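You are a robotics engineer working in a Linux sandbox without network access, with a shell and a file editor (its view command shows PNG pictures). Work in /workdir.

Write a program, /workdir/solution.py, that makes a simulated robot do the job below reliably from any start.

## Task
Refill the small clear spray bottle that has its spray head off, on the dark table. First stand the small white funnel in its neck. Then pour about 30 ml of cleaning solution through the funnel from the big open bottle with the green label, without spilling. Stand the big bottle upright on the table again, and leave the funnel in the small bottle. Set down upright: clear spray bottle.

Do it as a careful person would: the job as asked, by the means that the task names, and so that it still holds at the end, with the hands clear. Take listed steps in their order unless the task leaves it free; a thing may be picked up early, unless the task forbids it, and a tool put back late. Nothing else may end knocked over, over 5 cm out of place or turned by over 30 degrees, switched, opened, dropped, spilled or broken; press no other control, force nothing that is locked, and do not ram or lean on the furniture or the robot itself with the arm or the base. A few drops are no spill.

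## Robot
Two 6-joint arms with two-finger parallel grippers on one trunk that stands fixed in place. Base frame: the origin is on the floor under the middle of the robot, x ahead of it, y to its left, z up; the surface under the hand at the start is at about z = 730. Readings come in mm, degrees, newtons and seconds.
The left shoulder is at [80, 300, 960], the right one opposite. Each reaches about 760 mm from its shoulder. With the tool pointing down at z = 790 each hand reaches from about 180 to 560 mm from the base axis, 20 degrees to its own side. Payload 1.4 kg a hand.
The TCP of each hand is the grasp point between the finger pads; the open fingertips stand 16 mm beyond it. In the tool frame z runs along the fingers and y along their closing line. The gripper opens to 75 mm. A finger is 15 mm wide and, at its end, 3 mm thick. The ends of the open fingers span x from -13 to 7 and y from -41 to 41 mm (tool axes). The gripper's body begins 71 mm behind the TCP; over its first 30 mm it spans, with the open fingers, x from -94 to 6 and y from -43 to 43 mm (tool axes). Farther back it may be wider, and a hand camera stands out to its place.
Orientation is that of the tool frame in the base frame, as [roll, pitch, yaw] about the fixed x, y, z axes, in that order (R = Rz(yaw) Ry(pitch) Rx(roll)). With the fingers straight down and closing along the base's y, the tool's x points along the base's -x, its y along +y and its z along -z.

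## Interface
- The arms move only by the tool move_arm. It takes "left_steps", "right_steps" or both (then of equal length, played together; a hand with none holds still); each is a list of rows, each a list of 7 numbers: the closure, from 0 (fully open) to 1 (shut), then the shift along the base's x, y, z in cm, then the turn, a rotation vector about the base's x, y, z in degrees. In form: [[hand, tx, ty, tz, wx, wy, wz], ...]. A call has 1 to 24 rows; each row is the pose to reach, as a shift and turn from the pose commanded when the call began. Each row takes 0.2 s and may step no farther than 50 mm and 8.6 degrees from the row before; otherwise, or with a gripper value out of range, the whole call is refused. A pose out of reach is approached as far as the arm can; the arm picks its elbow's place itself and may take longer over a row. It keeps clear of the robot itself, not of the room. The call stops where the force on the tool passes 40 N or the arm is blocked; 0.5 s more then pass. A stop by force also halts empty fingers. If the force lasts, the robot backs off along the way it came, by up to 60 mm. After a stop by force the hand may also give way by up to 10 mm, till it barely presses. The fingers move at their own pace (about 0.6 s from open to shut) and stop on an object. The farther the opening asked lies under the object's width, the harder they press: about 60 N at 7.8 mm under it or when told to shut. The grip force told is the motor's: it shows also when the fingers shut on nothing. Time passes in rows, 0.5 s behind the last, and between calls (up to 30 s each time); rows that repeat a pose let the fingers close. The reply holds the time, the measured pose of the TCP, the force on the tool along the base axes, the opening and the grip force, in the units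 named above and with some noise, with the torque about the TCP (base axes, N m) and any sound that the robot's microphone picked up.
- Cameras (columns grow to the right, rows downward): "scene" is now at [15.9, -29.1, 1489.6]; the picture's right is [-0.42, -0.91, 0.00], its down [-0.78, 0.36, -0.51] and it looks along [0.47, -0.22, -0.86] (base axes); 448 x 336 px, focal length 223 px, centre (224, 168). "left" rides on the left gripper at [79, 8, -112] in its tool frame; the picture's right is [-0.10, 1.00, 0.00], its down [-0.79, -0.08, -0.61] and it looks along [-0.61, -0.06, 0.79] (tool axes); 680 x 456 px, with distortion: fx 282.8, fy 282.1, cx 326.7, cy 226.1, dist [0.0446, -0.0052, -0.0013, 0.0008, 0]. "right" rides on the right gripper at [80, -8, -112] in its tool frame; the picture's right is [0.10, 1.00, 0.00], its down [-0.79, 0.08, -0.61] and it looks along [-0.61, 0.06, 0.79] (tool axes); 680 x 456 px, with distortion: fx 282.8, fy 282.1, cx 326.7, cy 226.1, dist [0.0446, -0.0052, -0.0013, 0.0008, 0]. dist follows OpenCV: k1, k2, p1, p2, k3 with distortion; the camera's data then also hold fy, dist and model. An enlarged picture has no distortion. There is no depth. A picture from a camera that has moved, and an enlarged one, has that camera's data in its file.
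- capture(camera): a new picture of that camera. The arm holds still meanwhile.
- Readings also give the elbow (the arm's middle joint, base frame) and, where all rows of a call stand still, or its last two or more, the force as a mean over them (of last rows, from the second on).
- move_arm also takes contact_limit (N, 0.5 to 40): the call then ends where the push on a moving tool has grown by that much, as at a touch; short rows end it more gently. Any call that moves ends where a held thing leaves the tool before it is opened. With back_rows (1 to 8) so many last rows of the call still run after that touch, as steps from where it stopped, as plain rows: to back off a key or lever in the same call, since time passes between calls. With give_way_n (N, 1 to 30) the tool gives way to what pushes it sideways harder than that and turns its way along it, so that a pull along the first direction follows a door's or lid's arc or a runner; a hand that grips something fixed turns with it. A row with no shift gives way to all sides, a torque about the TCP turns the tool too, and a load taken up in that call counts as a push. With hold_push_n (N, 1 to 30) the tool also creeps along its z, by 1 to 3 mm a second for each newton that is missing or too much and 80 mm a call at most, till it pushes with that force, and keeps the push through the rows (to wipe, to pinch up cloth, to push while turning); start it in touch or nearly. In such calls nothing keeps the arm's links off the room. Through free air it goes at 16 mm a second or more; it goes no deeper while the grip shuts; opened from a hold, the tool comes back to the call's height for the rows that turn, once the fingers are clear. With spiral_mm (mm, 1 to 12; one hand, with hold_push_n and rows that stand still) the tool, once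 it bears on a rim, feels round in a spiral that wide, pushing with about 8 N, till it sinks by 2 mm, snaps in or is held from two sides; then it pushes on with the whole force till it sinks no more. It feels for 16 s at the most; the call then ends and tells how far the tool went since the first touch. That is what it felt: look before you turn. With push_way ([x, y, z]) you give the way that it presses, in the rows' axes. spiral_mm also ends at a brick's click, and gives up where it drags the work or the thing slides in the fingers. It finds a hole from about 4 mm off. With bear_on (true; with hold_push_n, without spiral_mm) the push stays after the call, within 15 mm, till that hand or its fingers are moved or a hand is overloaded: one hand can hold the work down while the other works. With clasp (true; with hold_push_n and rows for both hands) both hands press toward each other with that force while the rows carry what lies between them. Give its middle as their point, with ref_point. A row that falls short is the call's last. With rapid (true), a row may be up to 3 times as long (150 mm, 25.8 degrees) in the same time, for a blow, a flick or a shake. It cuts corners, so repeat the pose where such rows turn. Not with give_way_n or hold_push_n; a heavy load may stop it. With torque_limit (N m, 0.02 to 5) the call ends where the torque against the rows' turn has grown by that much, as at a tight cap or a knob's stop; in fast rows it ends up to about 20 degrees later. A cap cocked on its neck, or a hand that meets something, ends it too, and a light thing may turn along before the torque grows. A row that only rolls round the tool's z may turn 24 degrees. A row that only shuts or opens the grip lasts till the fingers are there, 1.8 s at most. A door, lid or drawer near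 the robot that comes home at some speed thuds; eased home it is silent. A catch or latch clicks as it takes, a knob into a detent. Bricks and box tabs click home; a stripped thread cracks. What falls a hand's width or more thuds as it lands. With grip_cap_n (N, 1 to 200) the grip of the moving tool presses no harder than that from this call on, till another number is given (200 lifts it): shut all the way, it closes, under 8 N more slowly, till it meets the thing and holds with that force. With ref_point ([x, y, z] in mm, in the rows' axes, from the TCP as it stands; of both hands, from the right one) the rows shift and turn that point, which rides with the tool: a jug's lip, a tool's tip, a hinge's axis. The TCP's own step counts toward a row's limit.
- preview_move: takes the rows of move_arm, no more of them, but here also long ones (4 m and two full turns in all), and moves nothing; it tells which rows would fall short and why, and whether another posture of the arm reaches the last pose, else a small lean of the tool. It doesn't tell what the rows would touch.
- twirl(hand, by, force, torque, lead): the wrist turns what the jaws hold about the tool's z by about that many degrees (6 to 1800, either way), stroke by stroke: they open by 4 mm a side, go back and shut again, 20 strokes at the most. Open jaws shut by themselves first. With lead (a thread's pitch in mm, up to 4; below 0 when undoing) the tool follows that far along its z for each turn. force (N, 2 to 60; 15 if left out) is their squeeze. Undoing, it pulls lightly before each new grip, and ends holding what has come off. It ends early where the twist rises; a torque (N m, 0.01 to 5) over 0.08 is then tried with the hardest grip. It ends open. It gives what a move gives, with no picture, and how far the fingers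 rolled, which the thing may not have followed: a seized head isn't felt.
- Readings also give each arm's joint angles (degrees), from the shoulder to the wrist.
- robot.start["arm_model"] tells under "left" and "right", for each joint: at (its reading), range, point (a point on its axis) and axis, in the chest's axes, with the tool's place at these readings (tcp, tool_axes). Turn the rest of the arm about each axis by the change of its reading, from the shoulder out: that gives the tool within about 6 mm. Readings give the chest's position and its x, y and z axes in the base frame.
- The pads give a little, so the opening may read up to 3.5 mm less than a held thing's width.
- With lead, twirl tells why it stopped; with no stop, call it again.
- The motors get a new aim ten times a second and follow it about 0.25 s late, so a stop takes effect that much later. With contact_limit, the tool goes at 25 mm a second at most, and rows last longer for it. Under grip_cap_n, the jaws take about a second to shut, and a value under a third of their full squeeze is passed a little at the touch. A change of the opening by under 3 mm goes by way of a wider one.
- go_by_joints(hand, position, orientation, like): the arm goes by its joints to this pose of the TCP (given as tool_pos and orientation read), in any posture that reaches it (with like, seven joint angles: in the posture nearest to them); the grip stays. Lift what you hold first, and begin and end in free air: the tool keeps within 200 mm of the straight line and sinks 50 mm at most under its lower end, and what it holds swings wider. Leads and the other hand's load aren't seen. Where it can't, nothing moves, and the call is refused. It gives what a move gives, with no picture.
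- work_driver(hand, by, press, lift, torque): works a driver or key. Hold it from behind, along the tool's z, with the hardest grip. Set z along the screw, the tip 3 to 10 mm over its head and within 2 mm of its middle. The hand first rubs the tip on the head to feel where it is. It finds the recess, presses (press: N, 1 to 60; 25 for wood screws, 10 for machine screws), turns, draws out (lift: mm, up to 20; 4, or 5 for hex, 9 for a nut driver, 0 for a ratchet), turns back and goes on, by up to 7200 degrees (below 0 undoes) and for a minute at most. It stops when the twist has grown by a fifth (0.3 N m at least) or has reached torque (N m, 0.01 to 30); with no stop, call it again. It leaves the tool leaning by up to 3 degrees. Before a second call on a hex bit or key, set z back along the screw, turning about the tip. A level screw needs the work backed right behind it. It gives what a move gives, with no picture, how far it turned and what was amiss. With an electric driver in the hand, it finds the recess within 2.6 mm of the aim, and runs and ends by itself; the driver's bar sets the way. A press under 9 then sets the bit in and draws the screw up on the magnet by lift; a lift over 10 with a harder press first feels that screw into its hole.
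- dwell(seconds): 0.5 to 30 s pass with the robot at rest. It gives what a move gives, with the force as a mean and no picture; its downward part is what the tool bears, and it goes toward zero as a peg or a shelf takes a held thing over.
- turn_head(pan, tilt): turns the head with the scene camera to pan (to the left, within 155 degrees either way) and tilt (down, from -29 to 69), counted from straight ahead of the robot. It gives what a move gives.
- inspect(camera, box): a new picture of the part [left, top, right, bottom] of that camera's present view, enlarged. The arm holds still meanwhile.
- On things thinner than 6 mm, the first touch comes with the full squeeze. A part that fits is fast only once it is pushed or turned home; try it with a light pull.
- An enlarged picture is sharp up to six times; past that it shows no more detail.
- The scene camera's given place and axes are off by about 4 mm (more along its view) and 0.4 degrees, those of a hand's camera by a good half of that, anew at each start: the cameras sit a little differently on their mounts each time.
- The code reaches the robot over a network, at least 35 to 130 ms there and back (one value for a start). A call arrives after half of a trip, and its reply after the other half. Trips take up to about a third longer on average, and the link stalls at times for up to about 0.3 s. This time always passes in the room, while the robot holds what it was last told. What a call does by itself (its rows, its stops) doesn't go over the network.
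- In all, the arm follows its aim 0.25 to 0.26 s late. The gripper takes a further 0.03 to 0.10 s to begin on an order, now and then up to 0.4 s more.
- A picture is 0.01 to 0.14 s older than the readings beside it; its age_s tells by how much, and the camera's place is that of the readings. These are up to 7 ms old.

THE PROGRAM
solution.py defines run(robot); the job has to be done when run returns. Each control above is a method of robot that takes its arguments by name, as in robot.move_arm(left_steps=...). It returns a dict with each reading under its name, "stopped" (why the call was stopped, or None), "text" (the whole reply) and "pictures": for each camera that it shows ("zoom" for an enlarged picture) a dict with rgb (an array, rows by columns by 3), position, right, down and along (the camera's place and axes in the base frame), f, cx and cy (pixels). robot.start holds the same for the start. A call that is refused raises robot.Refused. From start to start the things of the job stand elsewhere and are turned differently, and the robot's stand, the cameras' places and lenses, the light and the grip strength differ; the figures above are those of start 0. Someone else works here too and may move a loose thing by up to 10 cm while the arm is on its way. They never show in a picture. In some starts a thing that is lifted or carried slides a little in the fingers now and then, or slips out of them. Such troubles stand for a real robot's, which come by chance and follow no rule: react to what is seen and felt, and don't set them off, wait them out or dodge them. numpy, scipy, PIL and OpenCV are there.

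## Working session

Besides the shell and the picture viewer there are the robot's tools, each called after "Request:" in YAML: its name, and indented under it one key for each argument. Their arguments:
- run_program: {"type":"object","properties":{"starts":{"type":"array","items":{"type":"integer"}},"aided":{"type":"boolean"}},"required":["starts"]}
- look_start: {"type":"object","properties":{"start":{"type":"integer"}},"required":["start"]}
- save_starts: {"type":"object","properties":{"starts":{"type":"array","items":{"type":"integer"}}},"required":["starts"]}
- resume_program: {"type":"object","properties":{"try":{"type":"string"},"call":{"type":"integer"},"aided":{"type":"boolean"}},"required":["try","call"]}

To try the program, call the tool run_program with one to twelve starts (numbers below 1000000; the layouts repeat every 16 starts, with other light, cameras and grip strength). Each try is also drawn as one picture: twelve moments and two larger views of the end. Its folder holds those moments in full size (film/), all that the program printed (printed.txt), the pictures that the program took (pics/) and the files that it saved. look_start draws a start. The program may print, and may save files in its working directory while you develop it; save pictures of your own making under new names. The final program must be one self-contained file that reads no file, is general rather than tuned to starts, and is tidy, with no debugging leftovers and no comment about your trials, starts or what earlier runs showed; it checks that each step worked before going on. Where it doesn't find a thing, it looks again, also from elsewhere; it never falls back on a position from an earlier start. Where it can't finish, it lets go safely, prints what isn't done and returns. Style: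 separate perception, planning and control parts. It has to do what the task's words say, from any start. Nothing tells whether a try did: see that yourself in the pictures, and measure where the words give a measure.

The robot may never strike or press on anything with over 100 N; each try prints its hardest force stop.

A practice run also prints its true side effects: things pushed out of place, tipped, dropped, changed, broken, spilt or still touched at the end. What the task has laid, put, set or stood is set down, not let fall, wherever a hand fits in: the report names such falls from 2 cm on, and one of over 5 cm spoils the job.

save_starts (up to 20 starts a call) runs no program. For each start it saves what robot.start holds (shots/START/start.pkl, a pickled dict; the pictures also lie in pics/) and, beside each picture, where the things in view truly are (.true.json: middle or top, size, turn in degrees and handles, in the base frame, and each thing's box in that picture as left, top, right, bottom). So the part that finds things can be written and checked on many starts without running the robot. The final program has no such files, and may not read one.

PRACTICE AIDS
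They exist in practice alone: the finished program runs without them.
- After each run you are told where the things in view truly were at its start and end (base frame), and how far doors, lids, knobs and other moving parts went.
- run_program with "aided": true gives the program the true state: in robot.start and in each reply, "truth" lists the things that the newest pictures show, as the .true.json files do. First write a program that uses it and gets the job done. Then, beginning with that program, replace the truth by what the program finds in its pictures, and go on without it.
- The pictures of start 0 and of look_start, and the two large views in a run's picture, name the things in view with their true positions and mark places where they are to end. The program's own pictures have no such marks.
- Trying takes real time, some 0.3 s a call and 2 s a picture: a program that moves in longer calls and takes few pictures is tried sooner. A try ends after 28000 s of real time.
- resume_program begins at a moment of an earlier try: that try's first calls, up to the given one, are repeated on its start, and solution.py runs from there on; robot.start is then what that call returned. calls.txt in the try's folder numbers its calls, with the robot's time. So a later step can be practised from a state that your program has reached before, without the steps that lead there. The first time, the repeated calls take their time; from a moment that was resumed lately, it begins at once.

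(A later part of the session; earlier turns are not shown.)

View /workdir/dev/m.png

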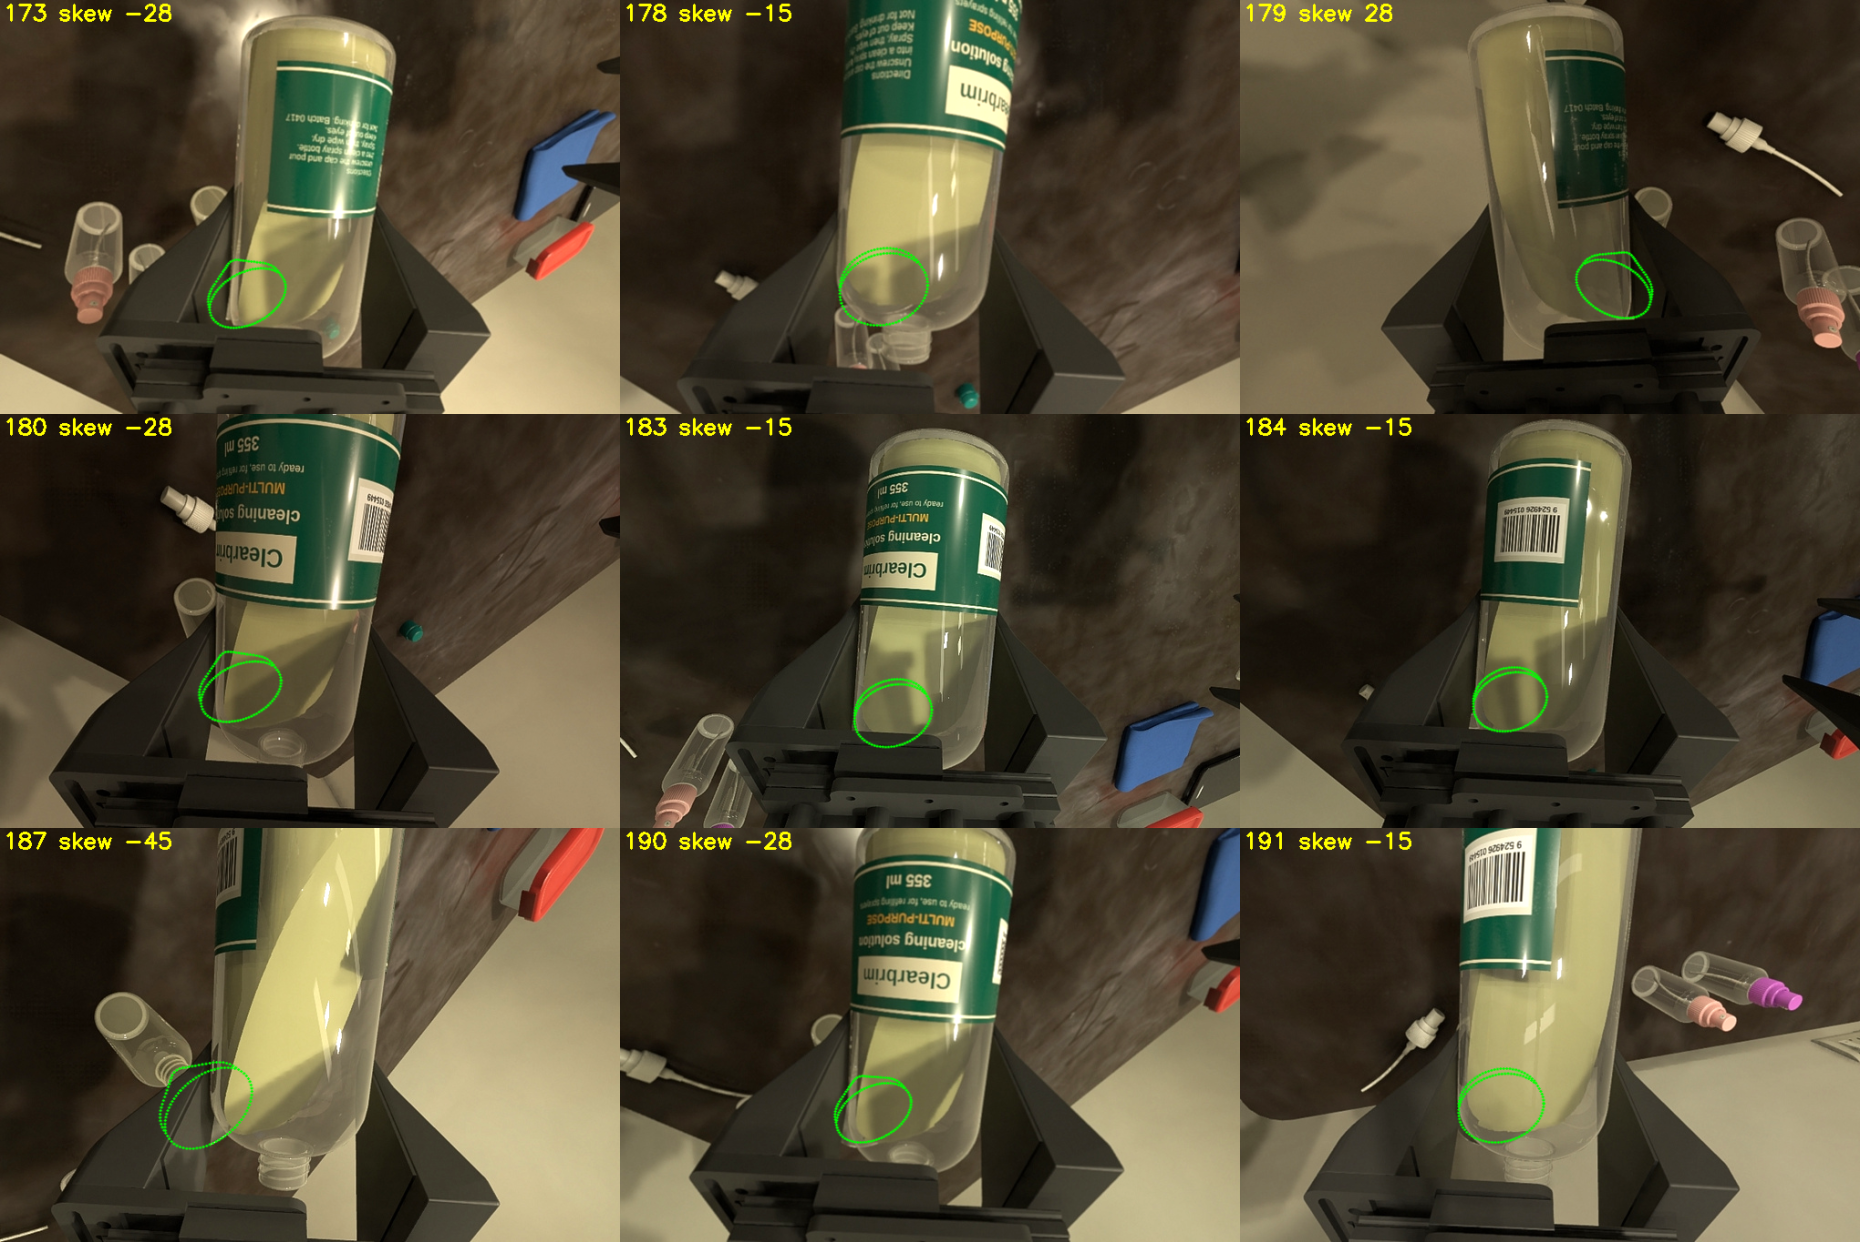

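```bash
cd /workdir; cat dev/t50.py; python3 dev/t64.py '03[5-9]*' 2>&1 | cut -c1-170
```

```text
# table round the spray bottle after the pour (holder's look on the way back, or the head's last survey)
exec(open('/workdir/dev/vis.py').read())
ims=[]
for d in [d for a in sys.argv[1:] for d in sorted(glob.glob('/workdir/runs/'+a))]:
    if not os.path.exists(d+'/log.pkl'): continue
    L=pickle.load(open(d+'/log.pkl','rb'))
    if not any(' level ' in l for l in open(d+'/log.txt')): continue
    c=[f for f in L['fits'] if f['shape']==READY.name and L['views'][f['view']]['cam']=='scene' and f['match']>0.55]
    if not c: continue
    last=c[-1]['view']; f=max([f for f in c if f['view']==last],key=lambda f:f['match']); v=getview(L,last); v.hidden[:]=0
    u=v.project(f['foot']+20*UP).astype(int); r=int(95*v.scale(f['foot']))
    im=np.pad(np.clip(v.rgb[:,:,::-1]*1.5,0,255).astype('u1'),((r,r),(r,r),(0,0)))[u[1]:u[1]+2*r,u[0]:u[0]+2*r]
    im=cv2.resize(im,(360,360),interpolation=cv2.INTER_CUBIC); cv2.putText(im,os.path.basename(d),(3,20),0,0.7,(0,255,255),2); ims.append(im)
mont(ims,5,360)
035_start102 right yaw -75 skew -15 p33 h 74 tilt 79 | true ahead  -3.4 up  30.7 | believed ahead  -7.5 up  34.1 | centre err ahead   3.8 left   2.5 up  -0.0 | lean [0.4 
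035_start105 right yaw -45 skew -15 p25 h 78 tilt 80 | true ahead  -7.0 up  40.3 | believed ahead  -8.5 up  32.3 | centre err ahead   1.2 left   6.7 up  12.7 | lean [-5.1
035_start107 right yaw -60 skew -45 p25 h100 tilt 79 | true ahead  -5.6 up  33.7 | believed ahead  -6.8 up  32.9 | centre err ahead   1.3 left   2.8 up   0.5 | lean [-1.7
035_start108  left yaw  15 skew  28 p25 h 78 tilt 80 | true ahead  -3.4 up  28.3 | believed ahead  -5.8 up  31.2 | centre err ahead   2.5 left   0.6 up  -4.2 | lean [ 1.6
035_start111 right yaw-105 skew -15 p25 h100 tilt 80 | true ahead -10.9 up  30.3 | believed ahead  -4.3 up  29.3 | centre err ahead  -6.5 left  -0.7 up  -2.7 | lean [-2.9
/035_start97 right yaw -90 skew -15 p25 h100 tilt 79 | true ahead  -5.4 up  32.7 | believed ahead  -4.9 up  31.4 | centre err ahead  -0.4 left  -0.6 up  -2.8 | lean [-0.4
/035_start98 right yaw -75 skew -28 p18 h 88 tilt 79 | true ahead  -0.0 up  33.7 | believed ahead  -7.4 up  30.8 | centre err ahead   7.3 left  -1.5 up   4.3 | lean [2.4 
/035_start99  left yaw   0 skew  28 p25 h 78 tilt 80 | true ahead  -7.4 up  30.3 | believed ahead  -7.4 up  33.0 | centre err ahead  -0.1 left  -3.4 up  -2.3 | lean [1.1 
036_start116 right yaw -45 skew -28 p18 h 88 tilt 78 | true ahead  -7.1 up  34.0 | believed ahead  -7.7 up  33.5 | centre err ahead   0.6 left   0.3 up   0.0 | lean [0.5 
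036_start123 right yaw -60 skew -45 p25 h100 tilt 80 | true ahead  -7.0 up  34.3 | believed ahead  -7.2 up  33.1 | centre err ahead   0.2 left   2.2 up   2.0 | lean [-2.2
037_start117 right yaw  15 skew  28 p25 h 78 tilt 79 | true ahead  -5.8 up  30.7 | believed ahead  -7.8 up  34.6 | centre err ahead   1.9 left   1.7 up  -2.2 | lean [0.  
037_start124  left yaw  15 skew  28 p25 h 78 tilt 79 | true ahead -22.3 up  36.7 | believed ahead  -6.3 up  29.4 | centre err ahead -15.9 left   1.4 up  -0.1 | lean [ 1. 
038_start128 right yaw -60 skew -15 p33 h 74 tilt 79 | true ahead   2.2 up  36.7 | believed ahead  -0.8 up  39.7 | centre err ahead   2.9 left   4.8 up  -2.2 | lean [-1.7
038_start129 right yaw -90 skew -15 p25 h100 tilt 80 | true ahead  -0.4 up  34.3 | believed ahead   2.7 up  35.1 | centre err ahead  -3.0 left  -1.1 up  -3.4 | lean [-0.4
038_start130 right yaw -45 skew -15 p17 h108 tilt 80 | true ahead   5.8 up  35.3 | believed ahead   0.2 up  34.5 | centre err ahead   5.7 left   1.2 up  -1.8 | lean [2.2 
038_start131 right yaw -15 skew -28 p25 h 78 tilt 80 | true ahead  -1.8 up  31.3 | believed ahead   1.8 up  34.7 | centre err ahead  -3.6 left  -5.3 up  -6.8 | lean [2.9 
038_start132 right yaw -45 skew -15 p17 h108 tilt 79 | true ahead  -2.1 up  36.7 | believed ahead  -0.0 up  35.7 | centre err ahead  -2.0 left   1.5 up   0.3 | lean [-0.1
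038_start133 right yaw -30 skew -28 p25 h 78 tilt 80 | true ahead  -3.9 up  32.3 | believed ahead   0.1 up  34.9 | centre err ahead  -3.9 left   1.4 up  -3.4 | lean [ 0.6
038_start134 right yaw  90 skew  15 p33 h 74 tilt 78 | true ahead  -5.5 up  33.0 | believed ahead   3.3 up  41.2 | centre err ahead  -8.9 left   3.7 up  -7.4 | lean [0.8 
038_start135 right yaw -15 skew -15 p33 h 74 tilt 79 | true ahead  -2.8 up  40.7 | believed ahead  -2.5 up  38.1 | centre err ahead  -0.6 left   6.8 up   5.9 | lean [-1.9
039_start136 right yaw -15 skew -15 p33 h 74 tilt 79 | true ahead  -3.1 up  32.7 | believed ahead   1.5 up  36.9 | centre err ahead  -4.5 left  -4.5 up  -7.6 | lean [3.1 
039_start137 right yaw -45 skew -15 p25 h 78 tilt 80 | true ahead   0.8 up  43.3 | believed ahead  -3.5 up  36.4 | centre err ahead   4.0 left   8.2 up  11.9 | lean [-4.8
039_start138 right yaw -75 skew -28 p25 h 78 tilt 79 | true ahead  -2.5 up  39.7 | believed ahead  -0.7 up  38.0 | centre err ahead  -2.0 left  -2.6 up   4.5 | lean [1.5 
039_start139 right yaw  75 skew  45 p25 h100 tilt 80 | true ahead  -2.2 up  36.3 | believed ahead  -1.0 up  35.8 | centre err ahead  -1.2 left   0.2 up   1.2 | lean [-0.4
039_start140  left yaw  15 skew  28 p25 h 78 tilt 79 | true ahead   0.9 up  35.7 | believed ahead   0.5 up  35.6 | centre err ahead   0.6 left   0.8 up  -2.4 | lean [ 1.5
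039_start141 right yaw -30 skew -28 p25 h 78 tilt 79 | true ahead  -0.5 up  36.7 | believed ahead  -2.8 up  38.0 | centre err ahead   1.9 left   3.4 up   3.4 | lean [-2.4
039_start142 right yaw -30 skew -28 p25 h 78 tilt 79 | true ahead  -4.2 up  32.7 | believed ahead   0.7 up  37.5 | centre err ahead  -4.7 left  -2.8 up  -7.1 | lean [ 2. 
039_start143 right yaw-105 skew -15 p25 h100 tilt 80 | true ahead  -5.8 up  34.3 | believed ahead   0.3 up  34.7 | centre err ahead  -6.0 left  -0.9 up  -2.6 | lean [-2.2
```

```bash
cd /workdir; ls; ls dev | head -150; wc -l src/*; cat dev/build.sh; grep -n "BEYOND\|THROW\|TILTS\|HEIGHTS" src/*
```

```text
__pycache__
dev
pics
runs
shots
solution.py
src
start0
a1.py
all_left.png
all_right.png
all_scene.png
build.sh
cal.py
cov0.txt
ds.py
e1.py
e10.py
e11.py
e12.py
e13.py
e14.py
e15.py
e16.py
e17.py
e2.py
e3.py
e4.py
e5.py
e6.py
e7.py
e8.py
e9.py
ed.py
final_ctx11.py
gd.py
jr.py
kin.py
lg.sh
lib0.py
lips.pkl
loc.pkl
m.png
m1.png
m2.png
mont.py
o_0.txt
o_12.txt
o_4.txt
o_8.txt
o_a.txt
o_b.txt
rect.py
refit.py
rows.py
scenes.pkl
scenes_old.pkl
sf.py
src_ctx10
src_ctx11
src_ctx13a
src_ctx7
src_ctx8
src_ctx9
src_v1
summ.py
t1.py
t10.py
t11.py
t12.py
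t13.py
t14.py
t15.py
t16.py
t17.py
t18.py
t19.py
t2.py
t20.py
t21.py
t22.py
t23.py
t24.py
t25.py
t26.py
t27.py
t3.py
t30.py
t31.py
t32.py
t33.py
t34.py
t35.py
t4.py
t40.py
t41.py
t42.py
t43.py
t44.py
t45.py
t46.py
t47.py
t48.py
t49.py
t5.py
t50.py
t51.py
t52.py
t53.py
t54.py
t55.py
t56.py
t57.py
t6.py
t60.py
t61.py
t62.py
t63.py
t64.py
t7.py
t70.py
t71.py
t72.py
t73.py
t74.py
t75.py
t76.py
t8.py
t9.py
tail.py
tr.py
vis.py
x0.py
x47.py
x48.py
x49.py
x60.py
x61.py
x70.py
   113 src/a_head.py
   389 src/b_fit.py
   202 src/c_survey.py
   238 src/d_kin.py
   389 src/e_plan.py
   305 src/f_ctl.py
   440 src/g_job.py
  2076 total
#!/bin/bash
# build.sh [extra files...] : dev build.  build.sh final : the clean program
cd /workdir
if [ "$1" = final ]; then cat src/[a-y]_*.py > solution.py; else cat src/[a-y]_*.py "$@" dev/tail.py > solution.py; fi
python3 -m py_compile solution.py && wc -l solution.py
src/e_plan.py:317:    TILTS = (55, 65, 74, 80, 88)
src/e_plan.py:318:    HEIGHTS = (80, 57, 44, 37, 31)  # of the lip over the funnel's rim
src/e_plan.py:319:    BEYOND = (-20, -5, 6, 8, 7)  # of the lip past the funnel's middle, as the first thin stream curls back under the lip
src/e_plan.py:326:        lip = np.array([np.interp(tilt, self.TILTS, self.BEYOND), 0, np.interp(tilt, self.TILTS, self.HEIGHTS)])
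src/g_job.py:9:THROW = 8.0  # by so much the lip is drawn back for a full stream
src/g_job.py:378:            back = min(2 * (self.poured - before), THROW)
```

```bash
cd /workdir; cat src/g_job.py
```

```text
# ======================================================================================
# The job
# ======================================================================================

WANTED_ML, ENOUGH_ML = 30.0, 26.0
FLOW = 3.6  # ml a second; a thinner stream may run down the bottle's outside
THROW = 8.0  # by so much the lip is drawn back for a full stream
AFTERFLOW = 1.7  # seconds of flow that follow the last look, on average
FUNNEL_FORCE, BIG_FORCE = 12.0, 50.0
BIG_WEIGHT = 2.4
SPOUT_AIMS = (-0.7, -0.7, -2.0, 0.6, -3.0)  # ahead of the neck's middle; a hand that meets the rim yields forward
ATTEMPTS = 20


def trend(marks):
    """The rate and the latest value of a line through some (time, value) marks."""
    times, values = np.transpose(marks)
    return np.polyfit(times - times[-1], values, 1) if len(marks) > 1 else (0.0, values[0])


class Job:
    def __init__(self, robot):
        self.robot, self.rig = robot, Rig(robot)
        self.hands = self.rig.hands
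        self.table = self.room = self.scene = None
        self.shunned = ()
        self.least_gap = 6.0
        self.doubt = 38.0  # how far the head and a hand may disagree on a place
        self.poured = 0.0

    # ---- Looking round and getting about ----

    def raise_hands(self):
        for hand in self.hands.values():
            if hand.pose.p[2] < TABLE_Z + 220:
                hand.go(hand.pose.shifted(50 * UP), 150, learn=False)
            hand.follow(joint_line(hand.joints, park_posture(hand.arm))[1:], learn=False)

    def survey(self):
        """Finds the things of the job, and looks again from elsewhere as long as one is missing."""
        held = {hand.load.shape for hand in self.hands.values() if hand.load}
        shapes = (SMALL, BIG) if held else (FUNNEL, SMALL, READY, BIG)
        for count, (view, doubt) in enumerate(chain(self.head_views(), self.hand_views())):
            seen = read_scene(view, self.table, shapes, doubt)
            self.scene = self.scene.completed(seen) if count else seen
            if self.scene.missing() <= held:
                return
        raise Impasse("the funnel or a bottle can't be seen")

    def head_views(self):
        corners = np.array([[x, y, z] for x in (150, 850) for y in (-450, 450) for z in (TABLE_Z, TABLE_Z + 160)])
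        for pan, tilt in ((0, 69), (-30, 60), (30, 60)):
            overview = self.rig.turn_head(pan, tilt)
            if self.table is None:
                self.table = table_outline(overview)
                self.room = room_border(self.table, np.vstack([self.body(hand) for hand in self.hands.values()]))
            yield self.rig.head.panorama(corners, overview), 1.0

    def hand_views(self):
        for spot in (np.array([x, y, TABLE_Z]) for x in (300, 550) for y in (0, -260, 260)):
            plan = self.plan(plan_vantage, spot) if depth_inside(self.table, spot[:2]) > -80 else None
            if plan:
                hand = self.hands[plan[0]]
                self.travel(hand, plan[1].posture)
                view = hand.camera.zoom(np.vstack([circle(spot + height * UP, UP, 190, 8) for height in (0, 130)]))
                self.travel(hand, park_posture(hand.arm))
                yield view, 4.0

    def holder(self):
        return next((hand for hand in self.hands.values() if hand.load), None)

    def body(self, hand):
        return hand.arm.body(hand.joints, hand_balls(hand.opening))

    def space(self, hand):
        space = Space(hand.arm, self.scene, self.room, self.body(self.rig.other(hand)), hand_balls(hand.opening),
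                      shunned=self.shunned, least_gap=self.least_gap)
        if hand.load is None:
            return space
        return replace(space, scene=self.scene.without(hand.load.shape), held=thing_balls(hand.load.shape, hand.load.held))

    def plan(self, planner, *details):
        return planner({side: self.space(hand) for side, hand in self.hands.items()},
                       {side: hand.camera.mount.p for side, hand in self.hands.items()}, *details)

    def travel(self, hand, posture):
        level_axis = hand.load.held.axis if hand.load and hand.load.shape is BIG else None
        path = route(self.space(hand), hand.joints, posture, level_axis)
        if path is None:
            raise Trouble(f"the {hand.side} arm has no clear way")
        hand.follow(path[1:], 150 if level_axis is None else 100, learn=False)

    def parked(self, hand):
        return np.abs(hand.joints - park_posture(hand.arm)).max() < 4

    def calibrate(self, hand):
        for pitch in (33, 20):
            if not hand.camera.calibrated:
                self.travel(hand, park_posture(hand.arm, pitch))
                hand.camera.calibrate()

    def sight(self, hand, shape, guess, reach):
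        """Looks at a thing with a hand's camera. One that has been moved calls for a new plan."""
        known = self.scene.place_of(shape)
        as_seen = Pose(guess.foot, turn(turn_between(known.axis, guess.axis)))
        others = [(other, Place(place.foot - known.foot, place.axis).out_of(as_seen)) for other, place in self.scene.without(shape).things]
        place = hand.camera.sight(shape, guess, reach, others)
        if np.linalg.norm(place.foot[:2] - known.foot[:2]) > self.doubt:
            self.doubt += 8
            raise Trouble(f"the {shape.name} seems to have been moved")
        return place

    # ---- Taking and letting go ----

    def approach(self, hand, shape, pick, steps, within):
        """Brings the open fingers round a thing, going on to the next step only when in line with it."""
        self.calibrate(hand)
        hand.open_round(shape.width(pick.how.height))
        self.travel(hand, pick.posture)
        place, stage = self.sight(hand, shape, self.scene.place_of(shape), 40), 0
        for count in range(len(steps) + 6):
            hand.go(pick.how.pose(place, *steps[stage]), 70, learn=count > 0)
            place = self.sight(hand, shape, place, 10)
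            miss = np.abs(hand.pose.into(pick.how.pose(place, *steps[stage]).p))
            if stage + 1 == len(steps) and np.all(miss < np.array(within) * max(1 + 0.3 * (count - len(steps)), 1)):
                return place
            if stage + 1 < len(steps) and miss[1] < (9 if stage == 0 else 3.5) and miss.max() < 20:
                stage += 1
        raise Trouble(f"the fingers can't be brought round the {shape.name}")

    def grasp(self, hand, shape, place, pick, force, above):
        width = shape.width(pick.how.height)
        hand.load = Load(shape, place.into(hand.pose), width, place, above)
        hand.set_opening(width + 5, 2, force)
        hand.set_opening(width - 14, 6)
        hand.check_load(strict=shape is FUNNEL)

    def release(self, hand):
        width, hand.load = hand.load.width, None
        hand.open_round(width)

    def draw_back(self, hand):
        space = self.space(hand)
        if hand.pose.p[2] < TABLE_Z + 190 and space.gap(hand.joints[None])[0] < 40:
            hand.go(way_out(space, hand.pose) or hand.pose, 50, learn=False)

    def put_back(self, hand):
        load = hand.load
        while load.way_back:
            hand.go(load.way_back[-1], 60, learn=False)
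            load.way_back = load.way_back[:-1]
        if np.linalg.norm(hand.load_place().foot - load.origin.foot) > 45:
            if load.shape is BIG:
                hand.check_load(strict=False)
                yaw = tool_yaw(hand.arm.poses([load.above])[0])
                for move in plan_standing(self.space(hand), load.held, self.scene.place_of(BIG), yaw)[:1]:
                    self.move_origin(load, move)
            self.travel(hand, load.above)
        self.set_down(hand)

    def move_origin(self, load, move):
        load.origin, load.above = moved(load.origin, *move.how), move.posture
        self.scene = self.scene.including(load.shape, moved(self.scene.place_of(load.shape), *move.how))

    def set_down(self, hand):
        """Sets the held thing down on its origin and lets go."""
        load = hand.load
        for gap in (40, 10, -1):
            if gap < 0 or hand.check_load(strict=False).foot[2] > load.origin.foot[2] + gap:
                hand.go(hand.pose_for(Place(load.origin.foot + gap * UP, load.origin.axis)), 60 if gap > 0 else 20)
        load.weight = 0.0
        hand.go(hand.pose.shifted(-2 * UP), 20, learn=False)
        self.release(hand)

    def clear(self, hand):
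        """Stands the big bottle back if this hand holds it, and takes the hand out of the head's view."""
        if hand.load and not hand.holds():
            print(f"The {hand.load.shape.name} has slipped out of the fingers.")
            self.release(hand)
        if hand.load and hand.load.shape is BIG:
            self.put_back(hand)
        if not self.parked(hand):
            self.draw_back(hand)
            self.travel(hand, park_posture(hand.arm))
        if hand.load is None:
            hand.open_round(FULL_OPENING)

    def clear_hands(self):
        first, second = sorted(self.hands.values(), key=lambda hand: (hand.load is None, hand.pose.p[2]))
        with suppress(Trouble):  # the second hand may be in its way
            self.clear(first)
        self.clear(second)
        self.clear(first)

    # ---- The funnel ----

    def seat_funnel(self):
        hand = self.holder()
        if hand is None:
            plan = self.plan(plan_seating)
            if plan is None:
                return self.shift_funnel()
            hand = self.take_funnel(*plan[:2])
        seatings = plan_funnel_seating(self.space(hand), hand.camera.mount.p, hand.load.held)
        hand.load.uses += 1
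        if not seatings or hand.load.uses > 3 or hand.load.width < FUNNEL.radius:
            self.put_back(hand)
            raise Trouble("this grip can't bring the funnel to the spray bottle")
        self.insert_funnel(hand, self.face_neck(hand, seatings))
        self.scene = self.scene.without(FUNNEL, SMALL).including(READY, self.scene.place_of(SMALL))
        self.release(hand)

    def shift_funnel(self):
        plan = self.plan(plan_funnel_shift)
        if plan is None:
            raise Impasse("no hand can bring the funnel to the spray bottle")
        hand = self.take_funnel(*plan[:2])
        self.move_origin(hand.load, plan[2])
        self.put_back(hand)

    def take_funnel(self, side, pick):
        hand = self.hands[side]
        funnel = self.approach(hand, FUNNEL, pick, FUNNEL_APPROACH[1:], (2.5, 1.0, 2.5))
        self.grasp(hand, FUNNEL, funnel, pick, FUNNEL_FORCE, pick.posture)
        hand.go(hand.pose.shifted(20 * UP), 40, learn=False)
        hand.go(pick.how.pose(funnel, 50, 35), 90, learn=False)
        return hand

    def funnel_and_bottle(self, hand, small, reach, lean, strict=False):
        """The place of the held funnel and a sighting of the spray bottle below it, from one picture."""
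        view = hand.camera.zoom(np.vstack([FUNNEL.surface(hand.load_place()), SMALL.surface(small)]), 0.8 * reach + 3)
        funnel = hand.check_load(view, strict)
        FUNNEL.hide(view, funnel)
        return funnel, locate(view, SMALL, small, reach, lean)

    def face_neck(self, hand, seatings):
        """Goes above the spray bottle with a heading in which no glare lies behind it. Returns its place."""
        def look(seating):
            self.travel(hand, seating.posture)
            return self.funnel_and_bottle(hand, self.scene.place_of(SMALL), 40, 4.0, strict=True)[1]

        tried = []
        for seating in seatings:
            if len(tried) < 3 and all(angle_between(heading(seating.how), heading(other.how)) > 40 for other, _ in tried):
                tried.append((seating, look(seating)))
                if tried[-1][1].good and tried[-1][1].match > 0.84:
                    break
        seating, sighting = max(tried, key=lambda pair: pair[1].match)
        sighting = sighting if seating is tried[-1][0] else look(seating)
        if not sighting.good:
            raise Trouble("the spray bottle isn't where it was")
        return sighting.place

    def insert_funnel(self, hand, small):
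        """Lowers the held funnel's spout into the neck, aiming a little differently after each miss."""
        above = hand.pose_for(Place(small.at(SMALL.height + 20), small.axis))
        drift = hand.drift(above, small.axis)
        hand.go(above.shifted(drift), 45)
        small, ahead = Place(small.foot + drift, small.axis), unit(np.cross(hand.pose.R[:, 1], UP))
        for offset in SPOUT_AIMS:
            if self.thread_spout(hand, small, offset * ahead):
                return
            tip = upright_frame(small, SMALL.height).into(hand.load_place().foot)
            hand.go(hand.pose.shifted((14 - tip[2]) * small.axis), 20, learn=False)
        raise Trouble("the funnel won't go into the neck")

    def thread_spout(self, hand, small, offset):
        """Creeps down with a look after each step. Gives up where the hand stalls or the bottle yields."""
        heights, places = [], []
        for _ in range(30):
            funnel, sighting = self.funnel_and_bottle(hand, small, 8 if places else 14, 0.6)
            if sighting.seen < 0.1 or sighting.match < 0.5:
                return False
            small, mouth = sighting.place, upright_frame(sighting.place, SMALL.height)
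            tip = mouth.into(funnel.foot)
            heights, places = heights + [hand.pose.p[2]], places + [small]
            stalled = len(heights) > 2 and heights[-3] - heights[-1] < 1.0 and tip[2] < 7
            inside, to_seat = tip[2] < -3 and np.linalg.norm(tip[:2]) < 3.5, tip[2] + SMALL.height - SEAT
            if inside and to_seat < (12 if stalled else 4.5):
                return True
            yields = angle_between(small.axis, places[0].axis) > 1.6 or np.linalg.norm(mouth.p - places[-2:][0].at(SMALL.height)) > 2.3
            if stalled or (not inside and (tip[2] < -3 or (yields and tip[2] < 4))):
                return False
            miss = mouth.out([0, 0, tip[2]]) + (0 if inside else offset) - funnel.foot
            descent = min(7, to_seat - 1) if inside else np.clip(0.3 * tip[2], 2, 5)
            if not inside and tip[2] < 5 and np.linalg.norm(miss) > 2.6:
                if tip[2] < 1.5:
                    return False
                descent, heights = 0.0, []
            hand.creep(0.5 * miss - descent * small.axis)
        return False

    # ---- The pour ----

    def fill(self):
        plan = self.plan(plan_filling)
        if plan is None:
            raise Impasse("no hand can pour from the solution bottle")
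        side, pick, pour, lookout = plan
        hand = self.hands[side]
        watcher = self.rig.other(hand)
        self.calibrate(hand)
        self.travel(watcher, lookout.posture)
        ready = self.scene.place_of(READY)
        watched = watcher.camera.sight(READY, ready, 15 + 0.12 * np.linalg.norm(ready.foot - watcher.camera.frame().p))
        self.take_big(hand, pick)
        rim = self.bring_to_funnel(hand, pour)
        self.pour(hand, pour.how, rim, self.gauge(watcher, watched))
        self.put_back(hand)

    def take_big(self, hand, pick):
        big = self.approach(hand, BIG, pick, BIG_APPROACH, (4.0, 1.5, 3.0))
        self.grasp(hand, BIG, big, pick, BIG_FORCE, pick.postures[-1])
        hand.load.weight = BIG_WEIGHT
        for step, speed in zip(BIG_LIFT, (30, 70, 90)):
            hand.go(pick.how.pose(big, *step), speed)
        hand.check_load(strict=False)

    def bring_to_funnel(self, hand, pour):
        """Brings the bottle's lip over the funnel. Returns the funnel's rim as this hand finds it."""
        self.travel(hand, pour.posture)
        load, ready, reach = hand.load, self.scene.place_of(READY), 40
        for _ in range(3):
            big = hand.check_load()
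            view = hand.camera.zoom(READY.surface(ready), 0.8 * reach + 3)
            BIG.hide(view, big, 2.0)
            sighting = locate(view, READY, ready, reach)
            if not sighting.good:
                raise Trouble("the spray bottle isn't where it was")
            ready, reach = sighting.place, 10
            bottle, funnel = fit_apart(view, ready)
            rim = Pose(funnel.place.at(READY.height), upright_frame(bottle.place).R)
            peek = pour.how.peek(load.held, rim)
            if np.linalg.norm(peek.p - hand.pose.p) < 6:
                break
            hand.go(peek, 50)
        rim = rim.shifted(hand.drift(pour.how.pose(load.held, rim, 80), rim.R[:, 2]))
        for pose in pour.how.entry(load.held, rim):
            load.way_back += (hand.pose,)
            hand.go(pose, 60)
        hand.check_load(strict=False)
        return rim

    def gauge(self, watcher, watched):
        """A function that measures the spray bottle's content, which has to stand where it was watched."""
        ready = watcher.camera.sight(READY, watched, 10)
        if np.any(np.abs(watcher.camera.frame().into([ready.at(64), watched.at(64)]).T @ [1, -1]) > (6, 6, 20)):
            raise Trouble("the spray bottle has been moved")
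        points = np.vstack([READY.surface(ready), ready.at(165)])
        first = watcher.camera.zoom(points, 8)
        gauge = Gauge(first, fit_apart(first, ready)[0].place, self.poured)
        return lambda: gauge.content(watcher.camera.zoom(points, 8))

    def pour(self, hand, pour, rim, content):
        """Pours in one go or more, and measures after each when the funnel has run dry."""
        tilt, steepest = 70.0, 86.0
        for _ in range(12):
            tilt = self.tip_over(hand, pour, rim, content, tilt, steepest)
            hand.go(pour.pose(hand.load.held, rim, tilt - 9), 150, learn=False)
            self.rig.wait(3.0)
            self.poured = content() or self.poured
            if self.poured >= ENOUGH_ML:
                return
            hand.check_load(strict=False)
            tilt, steepest = max(tilt - 5.0, 68.0), np.clip(tilt + 1.0, steepest, 93.0)
        raise Impasse("too little runs out of the solution bottle")

    def tip_over(self, hand, pour, rim, content, tilt, steepest):
        """Tips the bottle on little by little, till the level and its rise tell that it is enough or the bottle slides."""
        before, marks = self.poured, [(self.rig.time, self.poured)]
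        while True:
            rate, amount = trend(marks[-4:])
            if amount + AFTERFLOW * rate >= WANTED_ML or tilt >= steepest + (3 if rate > 1 else 0):
                return tilt
            tilt += np.clip(0.38 + 0.14 * (FLOW - rate), 0, 0.7) if self.poured > 0 else 1.0
            back = min(2 * (self.poured - before), THROW)
            hand.go(pour.pose(hand.load.held, rim, tilt, (-back, 0, 0)), 30, learn=tilt < 76)
            if hand.notice_slide():
                return tilt
            self.poured = max(self.poured, content())
            marks.append((self.rig.time, self.poured))

    # ---- The whole ----

    def undone(self):
        """What is still to be done, as far as is known."""
        seated = self.scene is not None and self.scene.place_of(READY) is not None
        standing_up = self.scene is not None and self.scene.place_of(BIG) is not None and self.holder() is None
        checks = ((seated, "the funnel isn't seen in the spray bottle"),
                  (self.poured >= ENOUGH_ML, f"only {self.poured:.0f} ml have been poured"),
                  (standing_up, "the solution bottle isn't seen standing free on the table"))
        return [text for done, text in checks if not done]

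    def next_step(self):
        """Looks round and does the next thing. Returns whether all is done."""
        if self.room is None:
            self.raise_hands()
        else:
            self.clear_hands()
        self.survey()
        if self.scene.place_of(READY) is None:
            self.seat_funnel()
        elif self.poured < ENOUGH_ML:
            self.fill()
        else:
            return True
        return False

    def let_go(self):
        hand = self.holder()
        if hand and hand.holds():
            self.put_back(hand)
        if self.room is not None:
            self.clear_hands()
        return True

    def persist(self, action, attempts):
        """Repeats an action till it tells that it is through. Returns whether it got there."""
        while attempts > 0:
            try:
                if action():
                    return True
                attempts -= 1
            except (Trouble, self.robot.Refused) as trouble:
                print(f"Trouble: {trouble}.")
                attempts -= getattr(trouble, "attempts", 1)
                self.shunned += tuple(hand.pose for hand in self.hands.values())
                self.least_gap -= 4.0 * isinstance(trouble, Impasse)
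        return False


def run(robot):
    job = Job(robot)
    if job.persist(job.next_step, ATTEMPTS):
        print(f"Done: the funnel stands in the spray bottle, which holds about {job.poured:.0f} ml.")
    else:
        job.persist(job.let_go, 3)
        print(f"Not done: {'; '.join(job.undone()) or 'the end could not be checked'}.")
```

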